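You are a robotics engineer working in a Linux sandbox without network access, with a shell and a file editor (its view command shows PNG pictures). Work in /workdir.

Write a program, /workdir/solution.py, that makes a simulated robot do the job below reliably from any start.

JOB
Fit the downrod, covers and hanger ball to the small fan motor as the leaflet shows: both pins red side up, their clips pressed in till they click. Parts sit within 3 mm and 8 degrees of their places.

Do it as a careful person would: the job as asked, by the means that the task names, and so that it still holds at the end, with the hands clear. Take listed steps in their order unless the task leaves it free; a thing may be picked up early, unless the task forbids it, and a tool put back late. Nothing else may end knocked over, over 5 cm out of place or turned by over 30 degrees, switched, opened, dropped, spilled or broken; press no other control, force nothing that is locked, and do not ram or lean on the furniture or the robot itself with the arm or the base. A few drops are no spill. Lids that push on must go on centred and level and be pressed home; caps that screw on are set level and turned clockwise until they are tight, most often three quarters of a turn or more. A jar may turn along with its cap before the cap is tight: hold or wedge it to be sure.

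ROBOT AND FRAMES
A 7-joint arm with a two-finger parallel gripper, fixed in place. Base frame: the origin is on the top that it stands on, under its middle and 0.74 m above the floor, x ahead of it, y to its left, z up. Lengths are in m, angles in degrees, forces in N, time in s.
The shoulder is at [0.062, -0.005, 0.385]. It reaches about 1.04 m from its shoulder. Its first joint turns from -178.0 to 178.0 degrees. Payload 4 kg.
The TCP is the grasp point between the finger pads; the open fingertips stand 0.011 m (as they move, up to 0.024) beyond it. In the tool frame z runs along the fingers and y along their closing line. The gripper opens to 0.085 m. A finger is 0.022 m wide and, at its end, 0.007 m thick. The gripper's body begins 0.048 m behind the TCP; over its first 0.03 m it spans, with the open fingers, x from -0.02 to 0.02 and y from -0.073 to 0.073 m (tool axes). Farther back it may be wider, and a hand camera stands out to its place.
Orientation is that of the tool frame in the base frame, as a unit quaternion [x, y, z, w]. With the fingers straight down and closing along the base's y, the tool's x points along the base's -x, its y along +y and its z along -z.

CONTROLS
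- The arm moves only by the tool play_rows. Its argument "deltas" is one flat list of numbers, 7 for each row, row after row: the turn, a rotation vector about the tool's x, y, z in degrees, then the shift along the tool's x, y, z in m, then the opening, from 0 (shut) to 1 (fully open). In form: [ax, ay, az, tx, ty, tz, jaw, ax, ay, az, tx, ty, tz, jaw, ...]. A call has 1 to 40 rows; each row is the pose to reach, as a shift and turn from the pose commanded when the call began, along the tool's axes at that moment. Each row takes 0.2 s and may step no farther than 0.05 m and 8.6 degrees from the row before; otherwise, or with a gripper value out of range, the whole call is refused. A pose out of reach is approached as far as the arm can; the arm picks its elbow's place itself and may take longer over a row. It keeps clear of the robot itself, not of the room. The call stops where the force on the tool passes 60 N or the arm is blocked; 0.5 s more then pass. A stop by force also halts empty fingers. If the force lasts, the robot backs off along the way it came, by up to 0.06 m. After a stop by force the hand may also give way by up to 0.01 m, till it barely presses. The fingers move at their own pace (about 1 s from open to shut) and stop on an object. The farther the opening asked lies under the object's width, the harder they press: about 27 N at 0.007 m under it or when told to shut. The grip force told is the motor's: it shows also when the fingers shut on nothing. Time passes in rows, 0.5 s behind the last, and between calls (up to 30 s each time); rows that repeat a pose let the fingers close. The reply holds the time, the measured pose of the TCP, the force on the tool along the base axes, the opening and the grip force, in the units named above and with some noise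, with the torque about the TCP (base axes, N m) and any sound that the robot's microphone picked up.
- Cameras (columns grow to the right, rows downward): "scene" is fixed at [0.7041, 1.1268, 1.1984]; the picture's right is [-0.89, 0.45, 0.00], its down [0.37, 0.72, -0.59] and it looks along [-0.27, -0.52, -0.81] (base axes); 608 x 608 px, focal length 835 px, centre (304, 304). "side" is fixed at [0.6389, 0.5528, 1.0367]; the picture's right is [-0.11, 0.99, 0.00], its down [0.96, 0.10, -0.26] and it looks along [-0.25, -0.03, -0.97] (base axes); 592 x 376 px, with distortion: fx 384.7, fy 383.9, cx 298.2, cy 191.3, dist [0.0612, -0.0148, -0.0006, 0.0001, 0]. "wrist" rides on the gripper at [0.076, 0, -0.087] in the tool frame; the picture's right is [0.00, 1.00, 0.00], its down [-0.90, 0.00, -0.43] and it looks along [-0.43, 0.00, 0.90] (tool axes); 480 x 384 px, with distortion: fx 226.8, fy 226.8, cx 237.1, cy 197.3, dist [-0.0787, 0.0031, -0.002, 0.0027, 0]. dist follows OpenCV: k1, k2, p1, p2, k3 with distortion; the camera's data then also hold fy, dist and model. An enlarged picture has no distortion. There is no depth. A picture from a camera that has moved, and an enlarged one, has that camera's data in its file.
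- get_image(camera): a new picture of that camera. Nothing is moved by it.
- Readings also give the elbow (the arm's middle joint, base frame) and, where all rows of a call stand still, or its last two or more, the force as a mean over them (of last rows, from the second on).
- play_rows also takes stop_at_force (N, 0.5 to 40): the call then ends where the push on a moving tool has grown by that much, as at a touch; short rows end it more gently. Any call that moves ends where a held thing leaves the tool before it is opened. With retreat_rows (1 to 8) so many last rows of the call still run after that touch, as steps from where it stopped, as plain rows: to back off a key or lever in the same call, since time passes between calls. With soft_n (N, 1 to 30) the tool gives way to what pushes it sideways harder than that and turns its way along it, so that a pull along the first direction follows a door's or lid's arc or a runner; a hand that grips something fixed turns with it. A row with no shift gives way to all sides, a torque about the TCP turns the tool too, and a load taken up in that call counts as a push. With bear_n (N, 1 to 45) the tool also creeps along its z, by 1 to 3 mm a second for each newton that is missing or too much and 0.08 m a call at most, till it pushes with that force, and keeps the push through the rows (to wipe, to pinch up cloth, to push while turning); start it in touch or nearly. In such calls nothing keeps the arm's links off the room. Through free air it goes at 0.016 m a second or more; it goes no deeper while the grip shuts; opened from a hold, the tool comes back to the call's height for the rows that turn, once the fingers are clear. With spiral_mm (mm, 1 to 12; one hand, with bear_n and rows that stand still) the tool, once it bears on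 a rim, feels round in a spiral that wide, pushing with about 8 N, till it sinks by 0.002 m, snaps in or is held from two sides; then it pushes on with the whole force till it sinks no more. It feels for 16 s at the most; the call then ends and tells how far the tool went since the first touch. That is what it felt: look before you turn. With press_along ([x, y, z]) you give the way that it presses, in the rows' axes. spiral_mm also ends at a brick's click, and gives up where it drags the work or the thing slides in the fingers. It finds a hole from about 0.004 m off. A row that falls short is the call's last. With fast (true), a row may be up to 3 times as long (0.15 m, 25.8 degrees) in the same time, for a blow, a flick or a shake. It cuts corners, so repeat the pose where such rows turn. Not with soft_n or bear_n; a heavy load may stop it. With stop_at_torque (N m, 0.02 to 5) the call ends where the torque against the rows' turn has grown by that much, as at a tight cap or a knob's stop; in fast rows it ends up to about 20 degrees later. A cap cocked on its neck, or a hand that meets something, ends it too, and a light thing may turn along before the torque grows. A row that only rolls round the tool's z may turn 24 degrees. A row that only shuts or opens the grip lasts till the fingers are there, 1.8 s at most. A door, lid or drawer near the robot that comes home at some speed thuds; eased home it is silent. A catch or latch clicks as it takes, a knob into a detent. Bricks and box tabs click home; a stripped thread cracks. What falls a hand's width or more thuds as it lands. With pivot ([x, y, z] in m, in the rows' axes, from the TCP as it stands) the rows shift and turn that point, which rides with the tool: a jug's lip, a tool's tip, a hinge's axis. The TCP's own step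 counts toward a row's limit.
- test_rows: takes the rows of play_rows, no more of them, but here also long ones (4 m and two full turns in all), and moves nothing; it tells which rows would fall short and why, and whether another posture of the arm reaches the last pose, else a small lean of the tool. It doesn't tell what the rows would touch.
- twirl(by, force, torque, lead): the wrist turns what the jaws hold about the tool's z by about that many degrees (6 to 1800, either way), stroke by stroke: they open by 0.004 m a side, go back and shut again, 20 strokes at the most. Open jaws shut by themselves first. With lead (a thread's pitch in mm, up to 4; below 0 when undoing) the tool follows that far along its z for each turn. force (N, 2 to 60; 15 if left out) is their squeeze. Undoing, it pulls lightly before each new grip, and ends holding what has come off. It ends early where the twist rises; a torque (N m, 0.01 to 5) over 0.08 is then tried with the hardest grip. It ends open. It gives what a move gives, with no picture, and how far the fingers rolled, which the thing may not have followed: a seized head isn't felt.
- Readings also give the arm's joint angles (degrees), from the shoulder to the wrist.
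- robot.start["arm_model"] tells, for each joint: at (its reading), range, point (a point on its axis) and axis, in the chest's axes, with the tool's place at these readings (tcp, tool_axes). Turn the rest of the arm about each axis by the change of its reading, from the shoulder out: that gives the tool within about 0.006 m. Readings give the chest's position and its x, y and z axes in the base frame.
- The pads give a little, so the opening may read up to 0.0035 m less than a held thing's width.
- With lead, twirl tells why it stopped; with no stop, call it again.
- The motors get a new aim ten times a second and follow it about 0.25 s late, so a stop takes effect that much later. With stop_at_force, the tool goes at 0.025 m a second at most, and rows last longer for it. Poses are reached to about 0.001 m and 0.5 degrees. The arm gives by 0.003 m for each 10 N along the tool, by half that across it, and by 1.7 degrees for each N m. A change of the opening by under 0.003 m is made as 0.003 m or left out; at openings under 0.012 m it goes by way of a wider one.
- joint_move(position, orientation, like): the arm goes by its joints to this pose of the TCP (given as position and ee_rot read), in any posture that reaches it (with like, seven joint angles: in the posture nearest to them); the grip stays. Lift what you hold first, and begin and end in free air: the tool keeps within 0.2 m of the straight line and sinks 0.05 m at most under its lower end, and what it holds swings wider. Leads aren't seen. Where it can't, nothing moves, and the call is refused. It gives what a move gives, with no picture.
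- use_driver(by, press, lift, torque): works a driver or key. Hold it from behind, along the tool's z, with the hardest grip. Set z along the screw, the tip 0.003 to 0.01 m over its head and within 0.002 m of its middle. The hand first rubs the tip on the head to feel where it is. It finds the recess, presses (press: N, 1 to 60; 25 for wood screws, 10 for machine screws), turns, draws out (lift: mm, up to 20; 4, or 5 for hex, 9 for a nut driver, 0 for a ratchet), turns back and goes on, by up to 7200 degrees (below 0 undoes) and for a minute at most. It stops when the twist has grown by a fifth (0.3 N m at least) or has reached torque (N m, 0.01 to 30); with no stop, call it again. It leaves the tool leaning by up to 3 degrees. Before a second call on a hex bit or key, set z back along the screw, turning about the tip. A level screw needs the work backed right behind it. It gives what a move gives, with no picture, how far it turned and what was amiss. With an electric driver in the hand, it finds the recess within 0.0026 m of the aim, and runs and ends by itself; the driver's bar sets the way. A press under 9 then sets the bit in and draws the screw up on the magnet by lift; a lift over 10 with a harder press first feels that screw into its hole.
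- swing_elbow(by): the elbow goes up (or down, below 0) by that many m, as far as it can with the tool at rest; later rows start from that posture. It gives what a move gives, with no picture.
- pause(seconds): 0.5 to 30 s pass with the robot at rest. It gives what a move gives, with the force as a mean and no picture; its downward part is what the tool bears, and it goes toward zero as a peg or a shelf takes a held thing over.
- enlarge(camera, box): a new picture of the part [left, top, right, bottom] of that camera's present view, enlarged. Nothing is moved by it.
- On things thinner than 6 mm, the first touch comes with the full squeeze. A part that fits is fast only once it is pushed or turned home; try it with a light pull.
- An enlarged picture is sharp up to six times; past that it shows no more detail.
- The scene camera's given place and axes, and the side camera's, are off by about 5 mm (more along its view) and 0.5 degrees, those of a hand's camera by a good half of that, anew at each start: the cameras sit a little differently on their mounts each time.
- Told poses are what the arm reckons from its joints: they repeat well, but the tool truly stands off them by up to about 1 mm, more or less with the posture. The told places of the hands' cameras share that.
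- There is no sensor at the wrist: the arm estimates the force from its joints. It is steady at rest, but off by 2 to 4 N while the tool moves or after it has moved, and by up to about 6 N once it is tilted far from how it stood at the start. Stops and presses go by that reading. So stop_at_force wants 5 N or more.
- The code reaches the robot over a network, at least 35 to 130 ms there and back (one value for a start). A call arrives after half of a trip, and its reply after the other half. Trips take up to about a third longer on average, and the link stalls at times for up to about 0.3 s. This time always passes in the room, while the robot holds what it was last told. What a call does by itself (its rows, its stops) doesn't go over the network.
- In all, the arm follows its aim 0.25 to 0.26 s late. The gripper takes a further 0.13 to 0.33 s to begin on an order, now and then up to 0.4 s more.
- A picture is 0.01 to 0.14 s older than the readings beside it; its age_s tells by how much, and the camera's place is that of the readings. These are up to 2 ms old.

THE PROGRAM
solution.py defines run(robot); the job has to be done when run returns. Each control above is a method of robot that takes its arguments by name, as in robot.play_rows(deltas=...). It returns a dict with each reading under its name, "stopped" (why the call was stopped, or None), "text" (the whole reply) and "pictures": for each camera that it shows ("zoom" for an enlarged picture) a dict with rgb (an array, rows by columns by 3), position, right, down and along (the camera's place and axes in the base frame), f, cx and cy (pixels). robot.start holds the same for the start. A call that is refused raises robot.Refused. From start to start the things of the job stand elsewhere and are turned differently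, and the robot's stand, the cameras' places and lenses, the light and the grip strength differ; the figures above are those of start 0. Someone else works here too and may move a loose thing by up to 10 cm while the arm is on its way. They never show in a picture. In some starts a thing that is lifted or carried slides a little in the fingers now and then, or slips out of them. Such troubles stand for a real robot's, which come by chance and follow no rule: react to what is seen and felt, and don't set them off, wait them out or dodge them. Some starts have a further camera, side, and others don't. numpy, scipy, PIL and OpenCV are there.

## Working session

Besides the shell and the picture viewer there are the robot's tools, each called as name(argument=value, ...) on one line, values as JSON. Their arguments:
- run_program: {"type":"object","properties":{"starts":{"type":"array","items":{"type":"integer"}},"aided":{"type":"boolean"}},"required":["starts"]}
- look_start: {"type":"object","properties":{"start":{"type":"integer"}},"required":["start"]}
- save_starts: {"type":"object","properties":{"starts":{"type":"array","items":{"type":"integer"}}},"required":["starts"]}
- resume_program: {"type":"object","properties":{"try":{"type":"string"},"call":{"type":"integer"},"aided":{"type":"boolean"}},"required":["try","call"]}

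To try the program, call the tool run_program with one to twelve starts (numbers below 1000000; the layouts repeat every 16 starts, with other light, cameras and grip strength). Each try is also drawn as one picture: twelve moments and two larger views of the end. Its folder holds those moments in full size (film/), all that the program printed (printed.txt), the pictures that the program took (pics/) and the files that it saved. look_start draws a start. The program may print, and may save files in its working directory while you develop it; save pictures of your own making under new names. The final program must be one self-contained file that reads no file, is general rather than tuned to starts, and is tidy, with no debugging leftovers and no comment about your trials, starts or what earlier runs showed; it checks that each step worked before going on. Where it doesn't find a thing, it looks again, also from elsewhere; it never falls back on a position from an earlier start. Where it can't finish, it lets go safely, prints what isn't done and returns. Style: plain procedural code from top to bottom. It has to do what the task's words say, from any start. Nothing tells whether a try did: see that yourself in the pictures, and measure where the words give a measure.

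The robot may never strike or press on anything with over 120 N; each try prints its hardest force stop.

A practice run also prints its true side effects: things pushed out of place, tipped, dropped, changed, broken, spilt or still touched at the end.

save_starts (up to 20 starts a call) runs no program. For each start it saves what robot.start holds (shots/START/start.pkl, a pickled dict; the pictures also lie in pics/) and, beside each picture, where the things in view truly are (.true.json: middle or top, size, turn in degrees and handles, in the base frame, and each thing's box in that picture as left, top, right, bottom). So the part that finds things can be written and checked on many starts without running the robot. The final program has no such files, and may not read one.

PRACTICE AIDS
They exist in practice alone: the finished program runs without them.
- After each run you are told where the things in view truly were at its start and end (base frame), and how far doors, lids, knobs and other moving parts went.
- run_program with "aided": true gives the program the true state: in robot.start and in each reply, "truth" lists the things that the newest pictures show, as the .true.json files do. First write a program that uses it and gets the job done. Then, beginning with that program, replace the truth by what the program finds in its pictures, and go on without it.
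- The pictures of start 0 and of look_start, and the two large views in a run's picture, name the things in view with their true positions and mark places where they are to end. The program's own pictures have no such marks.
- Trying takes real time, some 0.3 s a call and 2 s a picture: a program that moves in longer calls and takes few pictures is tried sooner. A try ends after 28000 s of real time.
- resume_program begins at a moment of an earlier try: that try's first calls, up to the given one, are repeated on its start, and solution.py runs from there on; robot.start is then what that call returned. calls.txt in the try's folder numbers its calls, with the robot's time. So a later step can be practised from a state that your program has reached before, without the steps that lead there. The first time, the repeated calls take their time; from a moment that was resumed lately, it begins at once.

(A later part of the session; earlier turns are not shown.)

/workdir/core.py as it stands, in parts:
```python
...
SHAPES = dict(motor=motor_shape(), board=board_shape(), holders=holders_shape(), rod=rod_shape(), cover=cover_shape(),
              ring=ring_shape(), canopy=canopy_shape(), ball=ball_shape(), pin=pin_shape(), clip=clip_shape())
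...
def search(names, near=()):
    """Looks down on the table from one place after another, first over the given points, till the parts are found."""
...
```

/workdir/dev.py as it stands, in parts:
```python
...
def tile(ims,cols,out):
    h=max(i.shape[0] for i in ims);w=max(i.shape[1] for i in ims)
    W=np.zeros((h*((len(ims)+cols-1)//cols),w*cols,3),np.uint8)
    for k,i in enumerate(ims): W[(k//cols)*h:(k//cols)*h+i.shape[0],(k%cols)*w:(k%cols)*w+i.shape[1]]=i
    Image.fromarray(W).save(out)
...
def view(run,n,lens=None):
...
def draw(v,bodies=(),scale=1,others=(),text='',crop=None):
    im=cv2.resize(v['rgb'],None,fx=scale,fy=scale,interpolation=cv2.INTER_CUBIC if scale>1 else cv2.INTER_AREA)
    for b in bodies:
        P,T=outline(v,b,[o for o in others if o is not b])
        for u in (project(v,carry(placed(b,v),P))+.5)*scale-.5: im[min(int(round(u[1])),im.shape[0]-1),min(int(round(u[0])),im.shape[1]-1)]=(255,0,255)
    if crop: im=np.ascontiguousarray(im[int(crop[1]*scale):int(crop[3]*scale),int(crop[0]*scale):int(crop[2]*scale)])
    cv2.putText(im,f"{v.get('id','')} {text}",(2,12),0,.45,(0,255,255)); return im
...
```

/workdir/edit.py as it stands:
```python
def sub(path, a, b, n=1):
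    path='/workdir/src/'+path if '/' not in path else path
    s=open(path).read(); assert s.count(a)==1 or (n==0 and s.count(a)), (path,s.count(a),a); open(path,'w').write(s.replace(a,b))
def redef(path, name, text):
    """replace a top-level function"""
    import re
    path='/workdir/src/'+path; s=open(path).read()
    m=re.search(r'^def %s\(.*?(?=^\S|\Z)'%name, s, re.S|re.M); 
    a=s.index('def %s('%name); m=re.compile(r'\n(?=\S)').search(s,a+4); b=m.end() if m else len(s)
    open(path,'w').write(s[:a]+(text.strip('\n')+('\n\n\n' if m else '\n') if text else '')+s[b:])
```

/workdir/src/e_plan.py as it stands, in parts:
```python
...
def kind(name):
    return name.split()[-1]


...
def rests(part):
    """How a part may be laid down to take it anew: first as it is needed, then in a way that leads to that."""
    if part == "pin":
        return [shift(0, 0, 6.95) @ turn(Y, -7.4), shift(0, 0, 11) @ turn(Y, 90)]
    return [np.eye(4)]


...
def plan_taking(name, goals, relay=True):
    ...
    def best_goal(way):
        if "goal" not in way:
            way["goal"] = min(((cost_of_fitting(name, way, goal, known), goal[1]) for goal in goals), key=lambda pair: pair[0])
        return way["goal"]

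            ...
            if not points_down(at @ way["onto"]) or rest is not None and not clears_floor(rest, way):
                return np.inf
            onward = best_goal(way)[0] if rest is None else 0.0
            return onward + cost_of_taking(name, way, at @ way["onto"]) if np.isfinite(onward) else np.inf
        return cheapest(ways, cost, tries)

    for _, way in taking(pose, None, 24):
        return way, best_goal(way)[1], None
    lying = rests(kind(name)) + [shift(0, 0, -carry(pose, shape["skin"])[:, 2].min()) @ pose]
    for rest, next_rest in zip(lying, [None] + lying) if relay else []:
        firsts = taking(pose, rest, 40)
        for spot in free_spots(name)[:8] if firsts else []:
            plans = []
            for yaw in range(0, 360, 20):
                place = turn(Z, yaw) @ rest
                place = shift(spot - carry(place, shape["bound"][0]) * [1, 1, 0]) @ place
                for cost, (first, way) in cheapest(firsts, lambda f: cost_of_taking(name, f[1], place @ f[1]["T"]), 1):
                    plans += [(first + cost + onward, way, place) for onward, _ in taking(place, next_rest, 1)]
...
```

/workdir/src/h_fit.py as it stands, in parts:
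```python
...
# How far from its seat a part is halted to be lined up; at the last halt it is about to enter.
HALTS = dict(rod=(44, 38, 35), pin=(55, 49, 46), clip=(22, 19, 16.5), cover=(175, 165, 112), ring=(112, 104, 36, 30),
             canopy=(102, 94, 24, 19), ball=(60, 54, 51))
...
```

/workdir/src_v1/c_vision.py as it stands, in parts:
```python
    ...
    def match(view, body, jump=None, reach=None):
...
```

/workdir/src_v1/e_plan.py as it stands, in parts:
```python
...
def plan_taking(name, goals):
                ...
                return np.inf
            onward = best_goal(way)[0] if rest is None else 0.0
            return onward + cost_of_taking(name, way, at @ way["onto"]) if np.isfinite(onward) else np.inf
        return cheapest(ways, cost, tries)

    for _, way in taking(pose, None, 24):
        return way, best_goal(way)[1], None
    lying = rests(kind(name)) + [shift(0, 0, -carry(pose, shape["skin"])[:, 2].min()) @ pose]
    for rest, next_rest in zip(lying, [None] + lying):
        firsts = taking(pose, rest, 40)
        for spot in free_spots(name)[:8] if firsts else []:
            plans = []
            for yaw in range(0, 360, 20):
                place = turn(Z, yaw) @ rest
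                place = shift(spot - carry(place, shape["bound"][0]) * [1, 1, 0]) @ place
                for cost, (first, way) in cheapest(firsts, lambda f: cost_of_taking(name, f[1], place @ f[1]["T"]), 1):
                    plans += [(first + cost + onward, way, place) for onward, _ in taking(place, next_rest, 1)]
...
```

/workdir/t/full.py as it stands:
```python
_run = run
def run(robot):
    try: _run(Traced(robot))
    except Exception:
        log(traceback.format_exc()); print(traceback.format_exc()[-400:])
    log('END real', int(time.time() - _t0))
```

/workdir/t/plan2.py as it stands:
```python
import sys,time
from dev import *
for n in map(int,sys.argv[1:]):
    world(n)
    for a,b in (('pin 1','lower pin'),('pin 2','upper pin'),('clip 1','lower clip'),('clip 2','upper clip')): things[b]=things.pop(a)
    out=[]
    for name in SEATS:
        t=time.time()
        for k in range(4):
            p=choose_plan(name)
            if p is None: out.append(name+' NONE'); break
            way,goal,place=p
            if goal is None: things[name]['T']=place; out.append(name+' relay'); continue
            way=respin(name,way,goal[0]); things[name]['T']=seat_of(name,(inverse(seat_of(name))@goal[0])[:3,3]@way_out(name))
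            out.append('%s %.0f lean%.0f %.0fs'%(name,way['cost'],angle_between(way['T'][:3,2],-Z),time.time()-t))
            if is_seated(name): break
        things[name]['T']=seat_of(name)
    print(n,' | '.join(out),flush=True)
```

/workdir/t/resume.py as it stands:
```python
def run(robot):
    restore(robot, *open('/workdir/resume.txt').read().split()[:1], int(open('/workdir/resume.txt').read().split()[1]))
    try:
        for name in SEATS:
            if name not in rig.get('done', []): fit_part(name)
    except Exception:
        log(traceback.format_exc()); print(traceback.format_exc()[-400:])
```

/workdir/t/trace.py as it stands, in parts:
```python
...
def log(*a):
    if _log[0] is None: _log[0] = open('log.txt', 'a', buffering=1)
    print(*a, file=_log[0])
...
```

```bash
cd /workdir; python3 - <<'E'
from edit import *
sub('e_plan.py','''    lying = rests(kind(name))''','''    if not relay or not any(np.isfinite(best_goal(way)[0]) for way in ways):
        return None
    lying = rests(kind(name))''')
sub('e_plan.py','in zip(lying, [None] + lying) if relay else []:','in zip(lying, [None] + lying):')
sub('h_fit.py','pin=(55, 49, 46)','pin=(51, 48, 46)')
E
./build.sh t/full.py; (timeout 560 python3 -m t.plan2 0 5 > v/p0.txt 2>&1 &  timeout 560 python3 -m t.plan2 10 3 7 > v/p1.txt 2>&1; wait); cat v/p0.txt v/p1.txt | sed 's/| cover.*ball [^|]*//'
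```

```text
0 rod 0 lean0 2s | lower pin -8 lean18 4s | lower pin -6 lean25 5s | lower clip 20 lean40 4s | upper pin -10 lean10 3s | upper clip -5 lean0 3s
5 rod 0 lean0 1s | lower pin relay | lower pin 0 lean25 9s | lower clip 20 lean40 3s | upper pin relay | upper pin relay | upper pin relay | upper pin -10 lean10 14s | upper clip -5 lean0 2s
10 rod 0 lean0 2s | lower pin -8 lean18 4s | lower pin -6 lean25 6s | lower clip 22 lean25 5s | upper pin -10 lean10 2s | upper clip -5 lean0 2s
3 rod 0 lean0 1s | lower pin relay | lower pin 0 lean25 13s | lower clip 20 lean40 4s | upper pin -12 lean0 3s | upper clip -5 lean0 2s
7 rod 0 lean0 2s | lower pin relay | lower pin 0 lean25 8s | lower clip 20 lean40 3s | upper pin 6 lean0 4s | upper clip -5 lean0 3s
```

run_program(starts=[11,9,4])

```text
start 11: the program ran to its end; ended at 791 s after 554 calls; force stops 0; side effects: none; picture: runs/014_start11/film.png
truly, at the start (base frame, m): short downrod middle [0.217, 0.615, 0.085], turned 115.0 degrees; cross pin middle [0.45, 0.42, 0.014], turned 179.0 degrees; coupling cover middle [0.383, 0.773, 0.053], turned -88.0 degrees; trim ring middle [0.468, 0.322, 0.014], turned -14.0 degrees; white canopy middle [0.275, 0.238, 0.035], turned -142.0 degrees; hanger ball middle [0.227, 0.715, 0.035], turned 60.0 degrees; cross pin middle [0.467, 0.536, 0.013], turned -23.0 degrees; spring clip middle [0.394, 0.236, 0.034], turned 90.0 degrees; spring clip middle [0.394, 0.296, 0.034], turned 90.0 degrees; small fan motor middle [0.282, 0.44, 0.066], turned 90.0 degrees; downrod leaflet middle [-0.002, 0.464, 0.133], turned 83.0 degrees; green kit board middle [0.312, 0.44, 0.017], turned 90.0 degrees
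truly, at the end (base frame, m): short downrod middle [0.282, 0.438, 0.167], turned 90.0 degrees; cross pin middle [0.282, 0.44, 0.227], turned 90.0 degrees; coupling cover middle [0.282, 0.438, 0.126], turned -88.0 degrees; trim ring middle [0.283, 0.438, 0.149], turned 30.0 degrees; white canopy middle [0.282, 0.438, 0.181], turned -2.0 degrees; hanger ball middle [0.282, 0.439, 0.22], turned 90.0 degrees; cross pin middle [0.282, 0.439, 0.107], turned 90.0 degrees; spring clip middle [0.279, 0.419, 0.237], turned 90.0 degrees; small fan motor middle [0.282, 0.438, 0.066], turned 90.0 degrees; green kit board middle [0.312, 0.44, 0.017], turned 90.0 degrees; downrod leaflet middle [-0.002, 0.464, 0.133], turned 83.0 degrees
the fingers did not close on the canopy; trying again
the fingers did not close on the canopy; trying again

start 9: the program ran to its end; ended at 986 s after 625 calls; force stops 0; side effects: dr pin on the floor; dr clip is still touched; picture: runs/014_start9/film.png
truly, at the start (base frame, m): short downrod middle [0.588, 0.352, 0.085], turned 70.0 degrees; cross pin middle [0.622, 0.039, 0.014], turned -137.0 degrees; coupling cover middle [0.825, 0.349, 0.053], turned 66.0 degrees; trim ring middle [0.499, -0.078, 0.014], turned 12.0 degrees; white canopy middle [0.339, 0.073, 0.035], turned -35.0 degrees; hanger ball middle [0.666, 0.416, 0.035], turned 15.0 degrees; cross pin middle [0.556, -0.021, 0.012], turned -31.0 degrees; spring clip middle [0.445, -0.041, 0.034], turned 45.0 degrees; spring clip middle [0.487, 0.001, 0.034], turned 45.0 degrees; small fan motor middle [0.511, 0.182, 0.066], turned 45.0 degrees; downrod leaflet middle [0.32, 0.391, 0.133], turned 34.0 degrees; green kit board middle [0.532,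 0.161, 0.017], turned 45.0 degrees
truly, at the end (base frame, m): short downrod middle [0.51, 0.182, 0.167], turned 45.0 degrees; cross pin middle [0.511, 0.183, 0.107], turned 45.0 degrees; coupling cover middle [0.825, 0.349, 0.053], turned 66.0 degrees; trim ring middle [0.499, -0.078, 0.014], turned 12.0 degrees; white canopy middle [0.339, 0.073, 0.035], turned -35.0 degrees; hanger ball middle [0.666, 0.416, 0.035], turned 15.0 degrees; cross pin middle [1.384, -0.514, -0.735], turned -66.0 degrees; spring clip middle [0.445, -0.041, 0.034], turned 45.0 degrees; spring clip middle [0.36, 0.12, 0.355], turned -67.0 degrees; small fan motor middle [0.511, 0.182, 0.066], turned 45.0 degrees; downrod leaflet middle [0.32, 0.391, 0.133], turned 34.0 degrees; green kit board middle [0.532, 0.161, 0.017], turned 45.0 degrees
the arm found no clear way; trying again
the arm found no clear way; trying again
the upper pin slipped out of the fingers; trying again
not found: upper pin; trying again
not found: upper pin; trying again
not found: upper pin; trying again
not found: upper pin; trying again
not found: upper pin; trying again
Stopped: the lower clip could not be fitted. Not fitted: lower clip, cover, ring, canopy, ball, upper pin, upper clip.

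start 4: the program ran to its end; ended at 290 s after 216 calls; force stops 0; side effects: none; picture: runs/014_start4/film.png
truly, at the start (base frame, m): short downrod middle [0.588, 0.352, 0.085], turned 70.0 degrees; cross pin middle [0.663, 0.5, 0.014], turned -45.0 degrees; coupling cover middle [0.776, 0.198, 0.053], turned -172.0 degrees; trim ring middle [0.542, -0.068, 0.012], turned -85.0 degrees; white canopy middle [0.332, -0.085, 0.035], turned 135.0 degrees; hanger ball middle [0.666, 0.416, 0.035], turned 15.0 degrees; cross pin middle [0.704, 0.112, 0.013], turned 158.0 degrees; spring clip middle [0.445, -0.041, 0.034], turned 45.0 degrees; small fan motor middle [0.51, 0.183, 0.066], turned 45.0 degrees; green kit board middle [0.532, 0.161, 0.017], turned 45.0 degrees; downrod leaflet middle [0.305, 0.38, 0.133], turned 49.0 degrees
truly, at the end (base frame, m): short downrod middle [0.51, 0.182, 0.167], turned 45.0 degrees; cross pin middle [0.663, 0.5, 0.014], turned -45.0 degrees; coupling cover middle [0.788, 0.206, 0.053], turned -175.0 degrees; trim ring middle [0.542, -0.068, 0.012], turned -85.0 degrees; white canopy middle [0.332, -0.085, 0.035], turned 135.0 degrees; hanger ball middle [0.666, 0.416, 0.035], turned 15.0 degrees; cross pin middle [0.511, 0.183, 0.107], turned 45.0 degrees; green kit board middle [0.532, 0.161, 0.017], turned 45.0 degrees; small fan motor middle [0.51, 0.183, 0.066], turned 45.0 degrees
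the cover is not seen in the fingers; trying again
Stopped: the cover slipped out of the fingers. Not fitted: cover, ring, canopy, ball, upper pin, upper clip.
```

```bash
cd /workdir; for s in 11 9 4; do echo == $s; grep -E "DONE|TROUBLE|END|BAD" runs/014_start$s/log.txt | cut -c1-170; done
```

```text
== 11
DONE rod [-0.2  0.5  0.1] [ 0.3 -0.4 90.8] [-0.1  0.1  0. ]
DONE lower pin [0.4 0.3 0.9] [ 16.4  -0.2 106.8] [0.7 0.5 0.3]
DONE lower clip [1.2 0.8 3.1] [-19.9  -0.9  96.7] [-2.2 -0.1 -1.5]
DONE cover [-0.1  0.4  0.4] [-0.1 -0.2 81.6] [-0.6 -0.1 -0.2]
DONE ring [0.5 1.3 0.5] [  0.9  -1.8 143.7] [-0.3  0.3  0.1]
TROUBLE the fingers did not close on the canopy
TROUBLE the fingers did not close on the canopy
DONE canopy [0.7 0.4 0.6] [ -1.5   0.2 154.4] [-0.6  0.   0.5]
DONE ball [0.3 1.3 0.5] [ -1.1   0.8 194.8] [0.1 0.2 0.1]
DONE upper pin [0.7 0.6 0.8] [ 14.8   0.3 226.2] [-0.4  0.6  0.6]
DONE upper clip [1.  1.  1.8] [-21.9   0.9 216.1] [0.7 1.  0.5]
END real 3087
== 9
DONE rod [-0.1  0.4  0.4] [-0.2  0.3 90.9] [-0.4 -0.2  0. ]
TROUBLE the arm found no clear way
TROUBLE the arm found no clear way
DONE lower pin [0.7 0.4 1.4] [ 16.7   0.1 106.6] [-0.3  0.   1.4]
TROUBLE the upper pin slipped out of the fingers
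TROUBLE not found: upper pin
TROUBLE not found: upper pin
TROUBLE not found: upper pin
TROUBLE not found: upper pin
TROUBLE not found: upper pin
TROUBLE the lower clip could not be fitted
END real 4638
== 4
DONE rod [-0.1  0.2  0.1] [-0.2 -0.  90.9] [0.1 0.  0. ]
DONE lower pin [-0.6  1.   3.5] [ 15.4   0.1 106. ] [-0.5 -1.   3.3]
DONE lower clip [2.3 0.7 1.4] [-20.2  -0.6  97.2] [-1.2  0.7 -0.7]
OBSERVE BAD ['cover'] [] [0.3] [[0.41, 0.58], [0.23, 1.0]] drift [-0.7  0.9  0.4] [ 0. -0.  0.]
OBSERVE BAD ['cover'] [] [0.3] [[0.41, 0.58], [0.21, 1.0]] drift [-0.7  0.9  0.4] [ 0. -0.  0.]
TROUBLE the cover is not seen in the fingers
TROUBLE the cover slipped out of the fingers
END real 1093
```

View /workdir/runs/014_start11/film.png

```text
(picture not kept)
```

```bash
cd /workdir; cat > lg.py <<'E'
# lg.py run pattern before after [nth]: compact log excerpt
import sys,re
L=[l.rstrip() for l in open(f'runs/{sys.argv[1]}/log.txt')]
out=[]
for l in L:
    if re.match(r' #\d+ (enlarge|get_image|pause)',l): continue
    if l.startswith('   view'):
        if out and out[-1].startswith('v'): out[-1]+=' '+l.split()[1]
        else: out.append('v'+l.split()[1])
        continue
    l=re.sub(r"\{'stop_at_force': (\d+)\}",r'S\1',l); l=re.sub(r'\s+',' ',l).replace('[ ','[').replace(' ]',']').replace('play_ ','').replace('. ',' ').replace('.]',']')
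    out.append(l.strip())
hits=[i for i,l in enumerate(out) if re.search(sys.argv[2],l)]
i=hits[int(sys.argv[5]) if len(sys.argv)>5 else 0]
print('\n'.join(l[:190] for l in out[max(0,i-int(sys.argv[3])):i+int(sys.argv[4])+1]))
E
python3 lg.py 014_start9 "no clear way" 14 10;  echo; python3 lg.py 014_start9 "slipped" 30 3; echo; python3 lg.py 014_start4 "not seen in" 24 8
```

```text
lower pin change [0.5 -0.2 0.4] [-0.4 -0.2 1.2] now [-107.5 -192.2 11] [-76 -0.2 0.9]
#122 S8 t 166.1 [-103 -212.7 32.6] [-75.7 25 -179.1] F [-0.4 1.5 1.4] w 24.5
#123 t 167.4 [-102.9 -212.7 32.6] [-75.7 25 -179.1] F [-0.3 1.4 1.5] w 11.9 {'mean force': [-1.29, 0.79, 1.43]}
#124 t 168.6 [-103 -212.7 32.6] [-75.7 25 -179.1] F [-0.4 1.5 1.5] w 11.9 {'mean force': [-1.26, 0.83, 1.53]}
>> lift lower pin
#125 t 170.8 [-103.5 -212.7 63.4] [-75.7 24.9 -179.1] F [0.7 -1.1 -0.5] w 11.9
#126 t 171.5 [-104.1 -212.3 83.4] [-75.7 25 -179.1] F [1.8 -0.1 -1.7] w 11.9
v60 61
OBSERVE ok ['lower pin'] [] [0.89] [[0.86, 0.93], [0.91, 0.92]] drift [0 0.3 0.3] [0 -0 0]
lower pin change [0.5 -0.3 0.2] [1.3 0.3 -0.8] now [-108.2 -192 61.7] [-74.8 0.2 0.1]
>> bring_in lower pin
#130 t 178.0 [-103.6 -213.1 280.3] [-75.7 24.9 -179.1] F [-0.1 -0.5 0.9] w 11.9
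REFUSED joint_move it found no way there; nothing moved [7 60 -11 38 -83 -7 -95]
REFUSED joint_move it found no way there; nothing moved [1 58 -8 42 -58 28 -70]
TROUBLE the arm found no clear way
>> free_hand
#131 t 182.9 [-95.1 -212.6 279.4] [-75.7 25 -179.1] F [1 -0.3 1.5] w 11.9
PLAN lower pin cpu 0 None
PLAN lower pin cpu 1 ('[20.9 0 23.4] [0 25 180]', 'cost 18', 'direct')
>> pick lower pin
#132 t 186.7 [-95.2 -212.7 279.9] [-75.7 25 -179.1] F [1.1 -0.3 1.9] w 24.5 {'mean force': [1.0, 0.61, 1.87], 'heard': 'thud, thud, thud'}
#133 joint t 191.9 [-55.6 -177.5 83.8] [177.3 19.7 -178.2] F [2.7 0.1 0.1] w 24.5 {'heard': 'thud'} [-7 50 -2 105 -48 16 -86]
v62 63
OBSERVE ok ['lower pin'] [] [0.89] [[0.86, 1.0], [0.91, 0.67]] drift [-0 0.3 0.3] [0 -0 -0]
lower pin change [1 0.3 0.8] [1.8 -0.5 0] now [-37.7 -179.8 14.3] [178 -5.9 1.4]

>> let_go lower pin
#197 t 302.7 [37.6 -0.5 127.7] [-0.3 23.5 -178.7] F [-1.1 -0.9 -1.5] w 24.5 {'mean force': [-0.18, -1.47, -1.45]}
#198 t 304.8 [37.9 -0.2 177.8] [-0.3 23.4 -178.7] F [-0.2 -1.1 -1.4] w 24.5
v84 85
OBSERVE ok ['lower pin', 'rod'] ['motor'] [0.87, 0.98, 0.88] [[0.85, 0.66], [0.9, 0.38]] drift [-0.5 0.6 -0.3] [0 -0.1 0]
lower pin change [0.2 -0.2 -0.3] [-0.2 -0.8 -0.2] now [16.7 0.1 106.6] [-0.3 0 1.4] misfit [0.7 0.4 1.4]
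rod change [-0 0 -0] [0.2 -0.1 0.1] now [-0.3 0.3 90.9] [-0.1 -0.3 0.1] misfit [-0.1 0.5 0.3]
DONE lower pin [0.7 0.4 1.4] [16.7 0.1 106.6] [-0.3 0 1.4]
==== checkpoint lower pin call 201
PLAN lower clip cpu 3 ('[-0 26.8 44] [90 32 180]', 'cost 23', 'direct')
>> pick lower clip
#202 t 312.3 [37.4 -0.9 340.4] [-0.2 23.3 -178.8] F [0.8 -0.4 -2.4] w 24.5
#203 joint t 324.6 [-186 -111.9 340.4] [179.9 25.1 180] F [2.7 2.8 -1.7] w 24.5 [-20 9 2 115 149 -49 86]
#204 t 327.1 [-186.3 -112.1 108.5] [179.9 25 179.9] F [1.8 -1 -1.9] w 24.5
v86 87
OBSERVE ok ['lower clip'] [] [0.86] [[0.86, 0.79], [0.0, 0.0]] drift [-0.1 0.6 0] [-0 -0 -0]
lower clip change [-0.9 -1.5 -0] [-0.3 1.9 -0.4] now [-145.9 -115.9 13.7] [-0.3 1.9 -0.4]
#208 t 329.9 [-186 -112.1 108.8] [179.9 25.1 180] F [1.6 -1.1 -1.5] w 13.3 {'mean force': [1.8, 0.32, -1.45]}
#209 t 331.4 [-186.1 -111.6 160.1] [179.9 25.1 -179.9] F [1.1 -1.1 -1.7] w 13.3
#210 joint t 336.3 [-144.1 -88.7 160] [90.9 32.5 -177.8] F [1 0.3 -3.4] w 13.3 [43 38 24 129 72 17 41]
#211 t 337.6 [-144.1 -89.2 102.7] [90.9 32.4 -177.6] F [1.1 0.4 -0.4] w 13.3
v88 89
OBSERVE ok ['lower clip'] [] [0.9] [[0.84, 0.79], [0.96, 0.79]] drift [-0 0.1 -0] [0 -0 0]
lower clip change [0 0.5 0.1] [-0.2 0.2 0.2] now [-145.9 -115.4 13.8] [-0.5 2 -0.2]
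#215 S8 t 341.8 [-143.3 -88.4 72.4] [90.9 32.4 -177.6] F [1.7 0.1 -2.3] w 13.3
v90 91
OBSERVE ok ['lower clip'] [] [0.95] [[0.92, 0.43], [0.99, 0.53]] drift [-0 0.1 -0] [0 -0 0]
lower clip change [0.3 0.2 0.1] [0.9 -0.7 0] now [-145.6 -115.2 13.8] [0.4 1.4 -0.1]
#219 S8 t 346.0 [-144.6 -89.8 57.6] [90.8 32.1 -178.7] F [0.9 -0.8 -1.5] w 13.3
#220 t 347.1 [-144.6 -89.8 57.6] [90.8 32.1 -178.7] F [0.9 -0.8 -1.4] w 1.4 {'mean force': [1.16, 0.07, -1.43]}
TROUBLE the upper pin slipped out of the fingers
>> free_hand
#221 t 349.3 [-161.5 -73.6 102.5] [90.8 32.1 -178.7] F [1.3 0.6 -3.2] w 1.4
>> search

>> pick cover
#195 t 261.3 [-18.8 70.9 164] [89.2 40.2 180] F [0.1 3.7 0.2] w 56.0 {'mean force': [-2.5, 2.73, 0.3]}
#196 t 263.2 [-18.6 71.7 280.9] [89.1 40 179.9] F [-1.1 2.7 0.3] w 56.0
#197 joint t 270.9 [192 -173.7 279.9] [-29.7 -42 179.9] F [-1.6 4.5 1.9] w 56.0 [15 42 -1 86 4 11 -4]
#198 t 272.9 [192.3 -173.1 141.2] [-29.7 -42 179.9] F [-1.2 3.9 0.9] w 56.0
v81 82
OBSERVE ok ['cover'] [] [0.83] [[0.79, 0.71], [0.86, 1.0]] drift [-0.5 0.6 0.1] [-0 -0 -0]
cover change [0.9 0.3 0.3] [-0 0 -0] now [199.5 -176.4 8.6] [0.2 -0 0.1]
#202 S8 t 276.9 [192.9 -172.7 112.7] [-30.2 -42 -179.4] F [-1.8 2.4 2] w 56.0
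v83 84
OBSERVE ok ['cover'] [] [0.82] [[0.76, 0.67], [0.87, 1.0]] drift [-0.7 0.9 0.4] [0 -0 0]
cover change [-0.4 -0 0] [-0 0 -0] now [199.1 -176.4 8.6] [0.2 0 0.1]
#206 S8 t 280.9 [192.9 -172.9 97.8] [-29.9 -41.9 179.9] F [-2.6 2.8 1.1] w 56.0
#207 t 282.8 [192.9 -172.9 97.8] [-29.9 -41.9 179.9] F [-2.6 2.8 1.2] w 35.6 {'mean force': [-3.85, 0.14, 1.11]}
#208 t 284.0 [192.9 -172.9 97.8] [-29.9 -41.9 179.9] F [-2.4 2.7 1] w 35.6 {'mean force': [-3.82, 0.13, 1.15]}
>> lift cover
#209 t 286.1 [193.1 -172.9 128.1] [-29.8 -42 -180] F [-2 2.4 -1.6] w 35.6
#210 t 286.9 [193 -173 147.1] [-29.8 -42 -180] F [-1.3 2.7 -1.1] w 35.6
v85 86
OBSERVE BAD ['cover'] [] [0.3] [[0.41, 0.58], [0.23, 1.0]] drift [-0.7 0.9 0.4] [0 -0 0]
cover change [0 0 0] [-0 0 0] now [199.3 -176.6 58.3] [0.6 0.2 0]
v87 88
OBSERVE BAD ['cover'] [] [0.3] [[0.41, 0.58], [0.21, 1.0]] drift [-0.7 0.9 0.4] [0 -0 0]
cover change [0 0 0] [-0 0 0] now [199.3 -176.6 58.3] [0.6 0.2 0]
TROUBLE the cover is not seen in the fingers
>> free_hand
#216 t 289.7 [192.9 -173 147.6] [-29.2 -42 180] F [-1.6 3 -1.3] w 28.0 stopped in row 1: the held thing left the tool; the commanded pose is now the measured one {'stopped in row 1': 'the he
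TROUBLE the cover slipped out of the fingers
END real 1093
```

```bash
cd /workdir; cat > ov.py <<'E'
# ov.py run cols width names ids... : saved views with the outlines of the named things as believed when the picture was taken
import sys
from dev import *
run,cols,w,names=sys.argv[1],int(sys.argv[2]),int(sys.argv[3]),[n.replace('_',' ') for n in sys.argv[4].split(',') if n!='-']
ims=[]
for n in sys.argv[5:]:
    v=view(run,int(n)); B={k:dict(T=T,held=h,shape=SHAPES[k.split()[-1]]) for k,(T,h) in v['things'].items()}
    ims.append(draw(v,[B[k] for k in names if k in B],scale=min(w/v['rgb'].shape[1],0.8*w/v['rgb'].shape[0]),others=list(B.values())))
tile(ims,cols,'v/a.png'); print('ok')
E
rm -f v/a.png; python3 ov.py 014_start4 3 420 cover 83 85 87 84 86 88; tail -4 runs/014_start4/log.txt | cut -c1-600; python3 lg.py 014_start11 "pick cover" 0 42 | grep -v "^v"
```

```text
ok
>> free_hand
 #216 play_  t 289.7 [ 192.9 -173.   147.6] [-29.2 -42.  180. ] F [-1.6  3.  -1.3] w 28.0 stopped in row 1: the held thing left the tool; the commanded pose is now the measured one {'stopped in row 1': 'the held thing left the tool; the commanded pose is now the measured one'} 
TROUBLE the cover slipped out of the fingers
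END real 1093
>> pick cover
#241 t 320.2 [-18.6 70.6 164.7] [-89.1 -41.5 179] F [1 -2 0.7] w 56.4 {'mean force': [1.96, 1.16, 0.75]}
#242 t 323.3 [-18.8 70.7 340] [-89.1 -41.5 179.1] F [1.6 -0.4 -1] w 56.4
#243 joint t 328.8 [327.3 -96.8 339.7] [-29.7 -41.7 179.8] F [1.2 -0.8 1.1] w 56.4 [61 52 -22 54 -141 -38 148]
#244 t 331.2 [327.6 -97.1 142.2] [-29.5 -41.8 179.8] F [1.2 -1.5 0.7] w 56.4
OBSERVE ok ['cover'] [] [0.87] [[0.88, 0.67], [0.87, 0.97]] drift [-0.1 -0.1 0.4] [-0 -0 -0]
cover change [0.2 0.4 -0.1] [0 -0.1 -0.1] now [333.3 -100.1 7.9] [0.2 -0 -0.1]
#248 S8 t 335.6 [327.8 -97.3 112.2] [-29.8 -42.4 -179.8] F [0.8 -0.9 0.8] w 56.4
OBSERVE ok ['cover'] [] [0.91] [[0.9, 0.67], [0.92, 1.0]] drift [-0.2 -0.1 0.8] [-0 -0.1 -0]
cover change [-0.1 0.1 -0.1] [-0 0 -0] now [333.2 -100 7.8] [0.2 -0 -0.1]
#252 S8 t 339.8 [327.4 -97.2 97.2] [-29.9 -42 179.6] F [0.6 -1.1 0.9] w 56.4
#253 t 341.9 [327.4 -97.3 97.2] [-29.9 -42 179.6] F [0.4 -1.3 0.9] w 36.0 {'mean force': [1.17, 0.38, 1.05]}
#254 t 343.1 [327.4 -97.3 97.2] [-29.9 -42 179.6] F [0.5 -1.4 1.1] w 36.0 {'mean force': [1.17, 0.46, 1.1]}
>> lift cover
#255 t 345.3 [327.4 -96.9 127.9] [-29.9 -42 179.6] F [2.6 -1.2 -1.4] w 36.0
#256 t 346.9 [328.1 -96.7 148.5] [-29.9 -42.1 179.5] F [1.2 -0.7 -0.2] w 36.0
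OBSERVE ok ['cover'] [] [0.92] [[0.92, 0.57], [0.93, 1.0]] drift [-0.3 -0.1 1.2] [-0 -0.1 -0]
cover change [1.3 -0.5 1] [-0 -0.1 0.2] now [334 -99.7 58.4] [-0.2 0.1 -0.1]
>> bring_in cover
#260 t 351.1 [327.2 -97.6 280.4] [-29.9 -41.9 179.5] F [0.6 -2.6 -1.4] w 36.0
#261 joint t 355.3 [-5.7 3.9 345.3] [-30.1 -42.3 179.5] F [0.5 -1.3 -1.6] w 36.0 [65 8 -2 128 -108 -6 103]
OBSERVE ok ['cover', 'rod'] ['motor'] [0.91, 0.84, 0.84] [[0.88, 0.57], [0.93, 1.0]] drift [-1.2 0.1 -1.2] [-0 -0.2 -0.1]
cover change [0.5 -0.1 -0.3] [0 -0.3 -0.1] now [-1.1 1.5 256.7] [-0.5 -0.3 -0.3] misfit [175 0.6 0.3]
rod change [-0 -0 -0] [-0.2 -0.5 -0.3] now [0.3 -0.3 90.8] [-0.7 -0.6 -0.4] misfit [-0.2 0.4 1]
#265 S8 t 359.1 [-5.9 4.3 335.4] [-30.7 -42.1 179.8] F [-0 0.3 -1.1] w 36.0
OBSERVE ok ['cover', 'rod'] ['motor'] [0.9, 0.9, 0.79] [[0.87, 0.57], [0.93, 1.0]] drift [-1.3 -0.2 -0.8] [-0.1 -0.1 -0.1]
cover change [0 0 -0.1] [-0 0 0] now [-1.3 2.1 246.9] [-0.9 -0.3 -0.1] misfit [165.1 1.1 0.5]
rod change [-0 -0 0] [0.1 0 -0] now [0.2 -0.3 90.8] [-0.7 -0.6 -0.5] misfit [-0.2 0.4 1]
#269 S8 t 365.0 [-5.8 3 281.8] [-30.3 -42.7 179.6] F [0.2 0 -0.1] w 36.0
OBSERVE ok ['cover', 'rod'] ['motor'] [0.91, 0.85, 0.57] [[0.9, 0.57], [0.92, 1.0]] drift [-1.9 -0 -0.7] [-0.2 -0.2 -0.2]
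cover change [0.2 0.1 0.1] [-0 -0.1 0.1] now [-0.2 0.4 192.9] [-0.6 -0.8 -0.5] misfit [111 0.8 0.2]
rod change [-0.1 -0.1 0.1] [0.3 -0.1 -0.1] now [0.1 -0.4 90.8] [-0.4 -0.6 -0.5] misfit [-0.2 0.4 0.9]
#273 S8 t 368.2 [-7.3 3.2 283] [-30 -42.6 179] F [0.8 0.5 -0.9] w 36.0
>> slide_home cover 0.0
#274 S7 t 373.9 [-6.1 3.1 244.4] [-30 -42.6 179] F [1.6 -0.6 0.9] w 36.0
#275 S7 t 379.8 [-5.8 2.7 204.3] [-30 -42.5 179] F [1.3 -0.4 -0.5] w 36.0
#276 S7 t 385.8 [-5.3 2.2 170.3] [-29.9 -42.5 179.1] F [1 -0.9 1.3] w 36.0 stopped in row 26: the force on the tool changed by as much as was asked; the commanded pose now lies on the row's 
```

View /workdir/v/a.png

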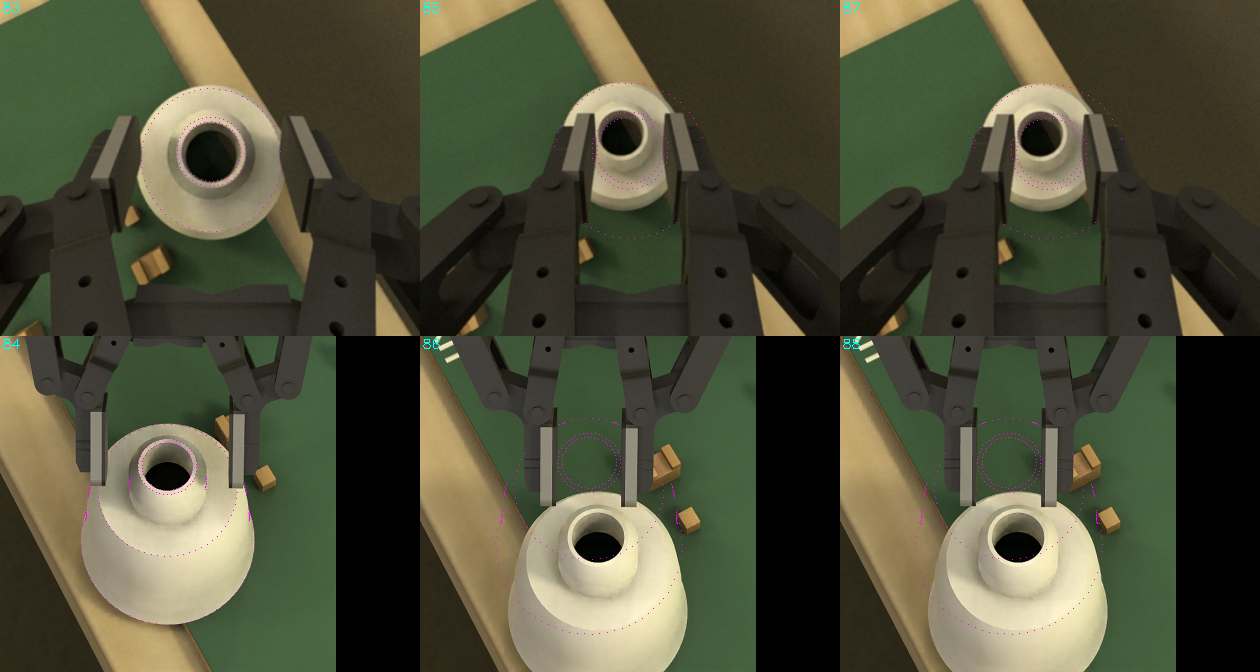

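```bash
cd /workdir; grep -E "^ #21[01]" runs/014_start4/log.txt | cut -c1-250; python3 lg.py 014_start11 "did not close" 3 0;  python3 lg.py 014_start11 "did not close" 3 0 1; python3 lg.py 014_start11 "lift canopy" 3 75 | grep -v "^v" | grep -v "rod change" | cut -c1-150
```

```text
 #210 play_  t 286.9 [ 193.  -173.   147.1] [ -29.8  -42.  -180. ] F [-1.3  2.7 -1.1] w 35.6   
 #211 pause {'seconds': 0.6} t 288.1 [ 193.  -173.1  147.4] [-29.2 -42.  180. ] F [-1.5  3.  -1.2] w 28.0  {'mean force': [-3.04, 1.11, -1.19]} 
#345 t 501.1 [-147 -25.9 69.4] [-119.9 0 159.7] F [0.9 -1.2 -0.2] w 4.4 {'mean force': [1.09, 0.66, -0.23]}
#346 t 502.3 [-147 -26 69.5] [-119.9 0 159.7] F [0.9 -1.3 -0.3] w 4.4 {'mean force': [1.17, 0.74, -0.23]}
#347 t 503.7 [-146.9 -26.1 69.6] [-119.9 0 159.7] F [0.9 -1.1 -0.5] w 17.9 {'mean force': [1.13, 0.77, -0.63]}
TROUBLE the fingers did not close on the canopy
#359 t 523.8 [-150.1 -25.6 69.6] [-119.9 -0 159.9] F [1.7 -1.7 1] w 4.0 {'mean force': [1.85, 1.63, 0.99]}
#360 t 525.0 [-150 -25.7 69.7] [-119.9 -0 159.9] F [1.7 -1.6 0.8] w 4.0 {'mean force': [1.81, 1.6, 0.95]}
#361 t 526.2 [-150 -25.7 70.2] [-119.9 -0 159.9] F [1.5 -1.4 1] w 17.9 {'mean force': [1.57, 1.44, 0.71]}
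TROUBLE the fingers did not close on the canopy
#372 S8 t 544.5 [-147.3 -30.2 69.9] [-119.8 -0.5 159.6] F [-0.7 -0.5 0.3] w 17.9
#373 t 545.9 [-147.4 -30.1 69.5] [-119.8 -0.5 159.8] F [-0.5 -0.6 0] w 3.6 {'mean force': [0.63, -0.55, 0.06]}
#374 t 547.1 [-147.3 -30.2 69.6] [-119.8 -0.5 159.8] F [-0.6 -0.6 0] w 3.6 {'mean force': [0.66, -0.44, -0.01]}
>> lift canopy
#375 t 549.3 [-147.4 -29.7 99.9] [-119.8 -0.5 159.8] F [1.2 -2 -1.6] w 3.6
#376 t 550.1 [-147.5 -29.5 120] [-119.8 -0.3 159.6] F [0.7 -2.3 -1.7] w 3.6
OBSERVE ok ['canopy'] [] [0.67] [[0.69, 0.66], [0.62, 0.19]] drift [1.4 1.3 0.2] [-0.1 -0.1 -0.2]
canopy change [4 -2 5.7] [0.1 -2.5 -3.7] now [-207.8 2.7 64.4] [-134.6 -2.9 -4.2]
>> bring_in canopy
#380 t 555.6 [-147.8 -29.4 340.1] [-119.8 -0.3 159.6] F [0.9 -0.5 -1.4] w 3.6
#381 joint t 561.4 [-15.6 59.8 339.6] [14.2 1.4 164] F [-0.5 -1.6 -0.6] w 3.6 [78 19 -2 98 18 58 16]
#382 t 562.4 [-16.3 60.2 315.6] [14.2 1.4 163.9] F [1 -2 -0.4] w 3.6
OBSERVE ok ['canopy', 'cover', 'rod'] [] [0.8, 0.75, 0.91] [[0.85, 0.67], [0.76, 0.76]] drift [1.5 0.3 -0.3] [0 0.1 -0.1]
canopy change [0.2 -0.2 -0.3] [0 0.4 -0.2] now [0.7 0.3 255.5] [-0.7 0.1 -0.5] misfit [102 0.2 0.3]
cover change [0.1 0.5 0.3] [-0 0.1 -0.1] now [0.7 -0.3 81.5] [-0.6 -0.1 -0.3] misfit [0 1 0.4]
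#386 S8 t 565.9 [-16.7 59.6 307.6] [14.8 1.4 164.1] F [0.2 -1.5 0.4] w 3.6
OBSERVE ok ['canopy', 'cover', 'rod'] [] [0.8, 0.77, 0.93] [[0.83, 0.67], [0.78, 0.77]] drift [1.2 0.2 -0.1] [-0 0 -0.1]
canopy change [0.1 0.3 0.2] [0 -0.1 0] now [0.8 0.4 247.4] [-0.3 0.1 -0.4] misfit [93.5 3 1.1]
cover change [-0.1 -0 0.4] [-0 -0.7 0.6] now [0.6 -0.4 81.9] [-0.6 -0.8 0.3] misfit [0.4 0.9 0.9]
#390 S8 t 574.0 [-18.4 57.7 238.9] [14.5 0.3 164.6] F [-0.4 -0.2 -0.1] w 3.6
OBSERVE ok ['canopy', 'cover', 'rod'] [] [0.75, 0.82, 0.94] [[0.76, 0.61], [0.76, 0.72]] drift [1.2 -0.2 0.3] [-0 -0.1 -0.2]
canopy change [0 0.4 0.2] [0 -0.2 0] now [-0.6 -0.2 177.7] [-0.6 -0.8 0.4] misfit [23.9 0.4 0.6]
cover change [-1.1 -0 -0.1] [-0 0.4 -0.3] now [-0.5 -0.4 81.8] [-0.6 -0.3 -0] misfit [0.2 0.3 0.3]
#394 S8 t 578.0 [-18.4 57.7 233.7] [14.4 0.6 163.9] F [-0.1 -0.8 -1.1] w 3.6
OBSERVE ok ['canopy', 'cover', 'rod'] [] [0.76, 0.79, 0.95] [[0.78, 0.61], [0.74, 0.73]] drift [1.1 -0.4 0.7] [-0.1 -0.1 -0.2]
canopy change [0 0.1 0.1] [0 -0 0] now [-1 -0.8 173.2] [-0.6 -0.7 -0.2] misfit [19.3 0.7 0.5]
cover change [-0.3 0 0.1] [-0 0.1 -0.2] now [-0.7 -0.4 81.9] [-0.6 -0.2 -0.2] misfit [0.3 0.5 0.2]
#398 S8 t 580.8 [-18.1 58.9 233.2] [14.4 1.1 164.4] F [-0.3 -0.8 -1.2] w 3.6
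>> slide_home canopy 2.842170943040401e-14
#399 S7 t 584.0 [-17.8 58.5 215.7] [14.4 1.1 164.4] F [0 -1.3 -1.4] w 3.6
OBSERVE ok ['canopy', 'cover', 'rod'] [] [0.75, 0.85, 0.92] [[0.76, 0.51], [0.75, 0.68]] drift [1.2 -0.2 0.6] [-0.1 -0.2 -0.2]
canopy change [0.1 0.2 0.2] [0 -0.1 -0.1] now [-1.4 0.4 154.7] [-0.6 -0.1 -0.1] misfit [1 0.4 0.1]
cover change [-0.2 0.1 -0.1] [-0 0 -0] now [-0.9 -0.3 81.7] [-0.6 -0.2 -0.2] misfit [0.2 0.6 0.1]
>> let_go canopy
#403 t 587.1 [-17.8 58.5 215.7] [14.4 1.1 164.4] F [0 -1.4 -0.6] w 17.9 {'mean force': [1.23, 0.05, -0.8]}
#404 t 589.2 [-20.1 72.3 263.6] [14.4 1.1 164.4] F [0.1 -0.5 -0.6] w 17.9
OBSERVE ok ['canopy', 'cover', 'rod'] [] [0.91, 0.82, 0.95] [[0.91, 0.62], [0.92, 0.71]] drift [1.2 -0.8 0.2] [-0.1 -0.2 -0.3]
canopy change [-0.1 -0.2 -0.3] [0 0.1 0.7] now [-1.5 0.2 154.4] [-0.6 0 0.5] misfit [0.7 0.4 0.6]
cover change [-0.1 0.1 0] [-0 -0 0.2] now [-1 -0.2 81.8] [-0.6 -0.2 -0] misfit [0.2 0.7 0.1]
DONE canopy [0.7 0.4 0.6] [-1.5 0.2 154.4] [-0.6 0 0.5]
==== checkpoint canopy call 407
PLAN ball cpu 7 ('[-2.7 0 53.5] [0 -12 180]', 'cost 12', 'direct')
>> pick ball
#408 t 599.3 [-20.2 71.8 263.5] [14.4 1.1 164.4] F [0.3 -0.4 -0.7] w 50.1 {'mean force': [0.5, 0.26, -0.66]}
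#409 joint t 602.8 [272.4 57.1 106.8] [-29.8 -11.7 -179.9] F [-0.6 -1.6 0.7] w 50.1 [78 67 1 48 4 53 -20]
OBSERVE ok ['ball'] [] [0.91] [[0.9, 1.0], [0.92, 1.0]] drift [0.1 -0.1 0.4] [0 -0 0]
ball change [-0.3 0.1 0.3] [-0 0.1 -0] now [275 56 9.4] [-29.9 0.1 0.2]
#413 S8 t 607.0 [273.3 56.1 78.1] [-30.2 -11.8 -179.9] F [0.1 -2 0.9] w 50.1
OBSERVE ok ['ball'] [] [0.94] [[0.94, 1.0], [0.94, 1.0]] drift [0.2 -0.1 0.8] [0 -0.1 0]
ball change [0.1 0 0.1] [-0 -0 0] now [275.1 56 9.5] [-30 0.1 0.2]
#417 S8 t 611.3 [272.5 56 63.1] [-30.2 -11.8 -179.9] F [0 -1.5 0.8] w 50.1
#418 t 613.2 [272.7 55.9 63.5] [-30.2 -11.8 -179.7] F [-0.1 -1.5 1] w 30.8 {'mean force': [1.67, -0.16, 0.98]}
#419 t 614.4 [272.7 55.9 63.5] [-30.2 -11.8 -179.7] F [-0.2 -1.7 1.1] w 30.8 {'mean force': [1.67, -0.16, 0.96]}
>> lift ball
#420 t 616.6 [273.1 56.6 93.8] [-30.2 -11.8 -179.7] F [0.7 -2.1 -0.1] w 30.8
#421 t 617.6 [272.9 56 113.9] [-30.1 -12.2 -179.7] F [0.9 -0.9 1] w 30.8
OBSERVE ok ['ball'] [] [0.92] [[0.91, 1.0], [0.92, 0.9]] drift [0.3 -0.2 0.9] [0 -0.1 0]
ball change [1 -0.2 -0.5] [0 -0.3 -0.2] now [275.1 55.8 59.2] [-30 -0.3 0.1]
>> bring_in ball
#425 t 622.5 [272.5 56.3 339.3] [-30.2 -12 -179.8] F [1 -0.8 0.2] w 30.8
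#426 joint t 626.3 [-3.9 0.2 339.5] [0.5 -11.9 -179.7] F [0.1 -0.7 0.2] w 30.8 [57 21 -3 94 -7 54 34]
#427 t 627.3 [-3.5 0.1 307.1] [0.4 -11.8 -179.7] F [0.3 -0.9 1] w 30.8
```

```bash
cd /workdir; grep -h REFUSED runs/*/log.txt | sed 's/.*moved//' | sort | uniq -c | sort -rn | head -30; python3 - <<'E'
import re,glob,numpy as np
Q=[]
for f in glob.glob('runs/*/log.txt'):
    for l in open(f):
        if re.match(r' #\d+ joint',l):
            m=re.findall(r'\[([-\d\s]+)\]\s*$',l)
            if m: Q.append([int(x) for x in m[0].split()])
Q=np.array([q for q in Q if len(q)==7]); print(len(Q)); print(Q[np.argsort(Q[:,3])[:12]]); print(Q[np.argsort(abs(Q[:,5]))[:6]])
E
python3 lg.py 014_start9 "no clear way" 8 3 1; python3 lg.py 014_start9 "lift lower pin" 16 0 | grep joint; grep "joint" runs/014_start9/log.txt | sed -n 12,24p | cut -c1-200
```

```text
      8  [-64. -10.  -1. 126.  -0.  54.   1.]
      1  [107.  29.  34. 129.  15. -24. 151.]
      1  [ 54.  10.  -1. 129.  84. -13. -69.]
      1  [ 53.  10.  -1. 129. -97.  13. 112.]
      1  [ 22.  50.   7.  55. -36.  52. -53.]
      1  [ 20.  46.   8.  64. -49.  32. -76.]
      1  [ -2.   7.  -1. 110.   0.  53.  -0.]
      1  [  7.  60. -11.  38. -83.  -7. -95.]
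      1  [  41.   28.    1.   96. -137.  -71.   57.]
      1  [  24.   65.  -21.   27. -158. -113. -169.]
      1  [  20.   51.   -5.   55. -117.  -60. -146.]
      1  [  20.   51.   -4.   55. -117.  -60. -146.]
      1  [  19.   46.    1.   64. -104.  -43. -138.]
      1  [  18.   44.    4.   68.  -97.  -34. -134.]
      1  [  13.   16.  -49.  128. -171.    1. -171.]
      1  [  1.  58.  -8.  42. -58.  28. -70.]
296
[[  14   64   -2   14  -16  113  -58]
 [  71   80  -56   20 -123  -80  170]
 [  74   70    0   21   -6   81 -141]
 [  50   75  -54   22 -148  -89   82]
 [  76   72    1   23   14  111   31]
 [  44   70    3   23  -18   94  -66]
 [  69   57    0   24    0   88    0]
 [  69   57    0   25    0   88    0]
 [  69   57   -1   25    1   88    0]
 [  26   56   -2   27    2   87    0]
 [  46   79   -3   27   -9   86  -45]
 [  71   63   -1   28    8  111   20]]
[[ -20   50  -17  117  -23    2 -104]
 [  70   31   29  136  -39    2   -3]
 [  69   13   29  126  -70   -2   58]
 [ -86    6  -27   95   82    2  -75]
 [-104  -14  -31  124   67   -4  -54]
 [  65    8   -2  128 -108   -6  103]]
#143 t 202.7 [-55.8 -178.9 40.6] [177.9 18.6 -178.3] F [-0.1 -1.3 0.5] w 11.9 {'mean force': [0.78, -0.95, 0.4]}
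>> lift lower pin
#144 t 204.9 [-55.8 -178.8 70.3] [177.9 18.6 -178.3] F [2.6 -0.3 -1.1] w 11.9
#145 t 205.6 [-56.5 -178 90.1] [177.9 18.6 -178.3] F [0.2 -1.5 -1.9] w 11.9
v66 67
OBSERVE ok ['lower pin'] [] [0.73] [[0.72, 0.27], [0.0, 0.0]] drift [-0 0.4 0.3] [0 -0 -0]
lower pin change [0.4 -0.2 -0.4] [1.1 -0.1 -0] now [-38 -179.3 64] [178.2 -6.6 1.5]
>> bring_in lower pin
TROUBLE the arm found no clear way
>> free_hand
#149 t 215.3 [-48.1 -178.9 89.9] [177.8 18.5 -178.3] F [-1 -1 -1.7] w 11.9
>> lay_down lower pin
#113 joint t 155.6 [-101.6 -212.6 279.8] [-76.6 26.3 177.6] F [1.1 -0.4 1.5] w 24.5 [-8 56 1 44 -9 104 -22]
 #133 joint  t 191.9 [ -55.6 -177.5   83.8] [ 177.3   19.7 -178.2] F [2.7 0.1 0.1] w 24.5  {'heard': 'thud'} [ -7  50  -2 105 -48  16 -86]
 #150 joint  t 218.2 [-113.3 -138.3   66.7] [ 177.9   18.5 -178.3] F [ 0.6 -0.6 -0.7] w 11.9   [ -20   50  -17  117  -23    2 -104]
 #159 joint  t 231.2 [-113.6 -138.4   82.9] [ 178.7   18.4 -178.5] F [-0.5  0.8 -0.8] w 24.1   [-10  46  -2 117 -71  13 -59]
  REFUSED joint_move it found no way there; nothing moved [  18.   44.    4.   68.  -97.  -34. -134.]
 #176 joint  t 257.7 [ 164.2 -332.4  441.3] [112.1  63.9 163.5] F [ 1.6  0.5 -4. ] w 11.9   [  16   37   12   82  -76   -8 -123]
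  REFUSED joint_move it found no way there; nothing moved [  20.   51.   -4.   55. -117.  -60. -146.]
  REFUSED joint_move it found no way there; nothing moved [  24.   65.  -21.   27. -158. -113. -169.]
  REFUSED joint_move it found no way there; nothing moved [ 22.  50.   7.  55. -36.  52. -53.]
  REFUSED joint_move it found no way there; nothing moved [  20.   51.   -5.   55. -117.  -60. -146.]
  REFUSED joint_move it found no way there; nothing moved [ 20.  46.   8.  64. -49.  32. -76.]
  REFUSED joint_move it found no way there; nothing moved [  19.   46.    1.   64. -104.  -43. -138.]
 #177 joint  t 272.5 [ 304.4 -269.2  698.7] [-109.1   23.3  -64.1] F [ 2.2  1.5 -3.1] w 11.9   [  21   46   17   64    1  -43 -130]
 #178 joint  t 278.1 [361.4 109.9 500.7] [ -38.9  -31.9 -106.1] F [ 0.6 -0.4  0.5] w 11.9   [  30   56   32   46   76  -79 -142]
```

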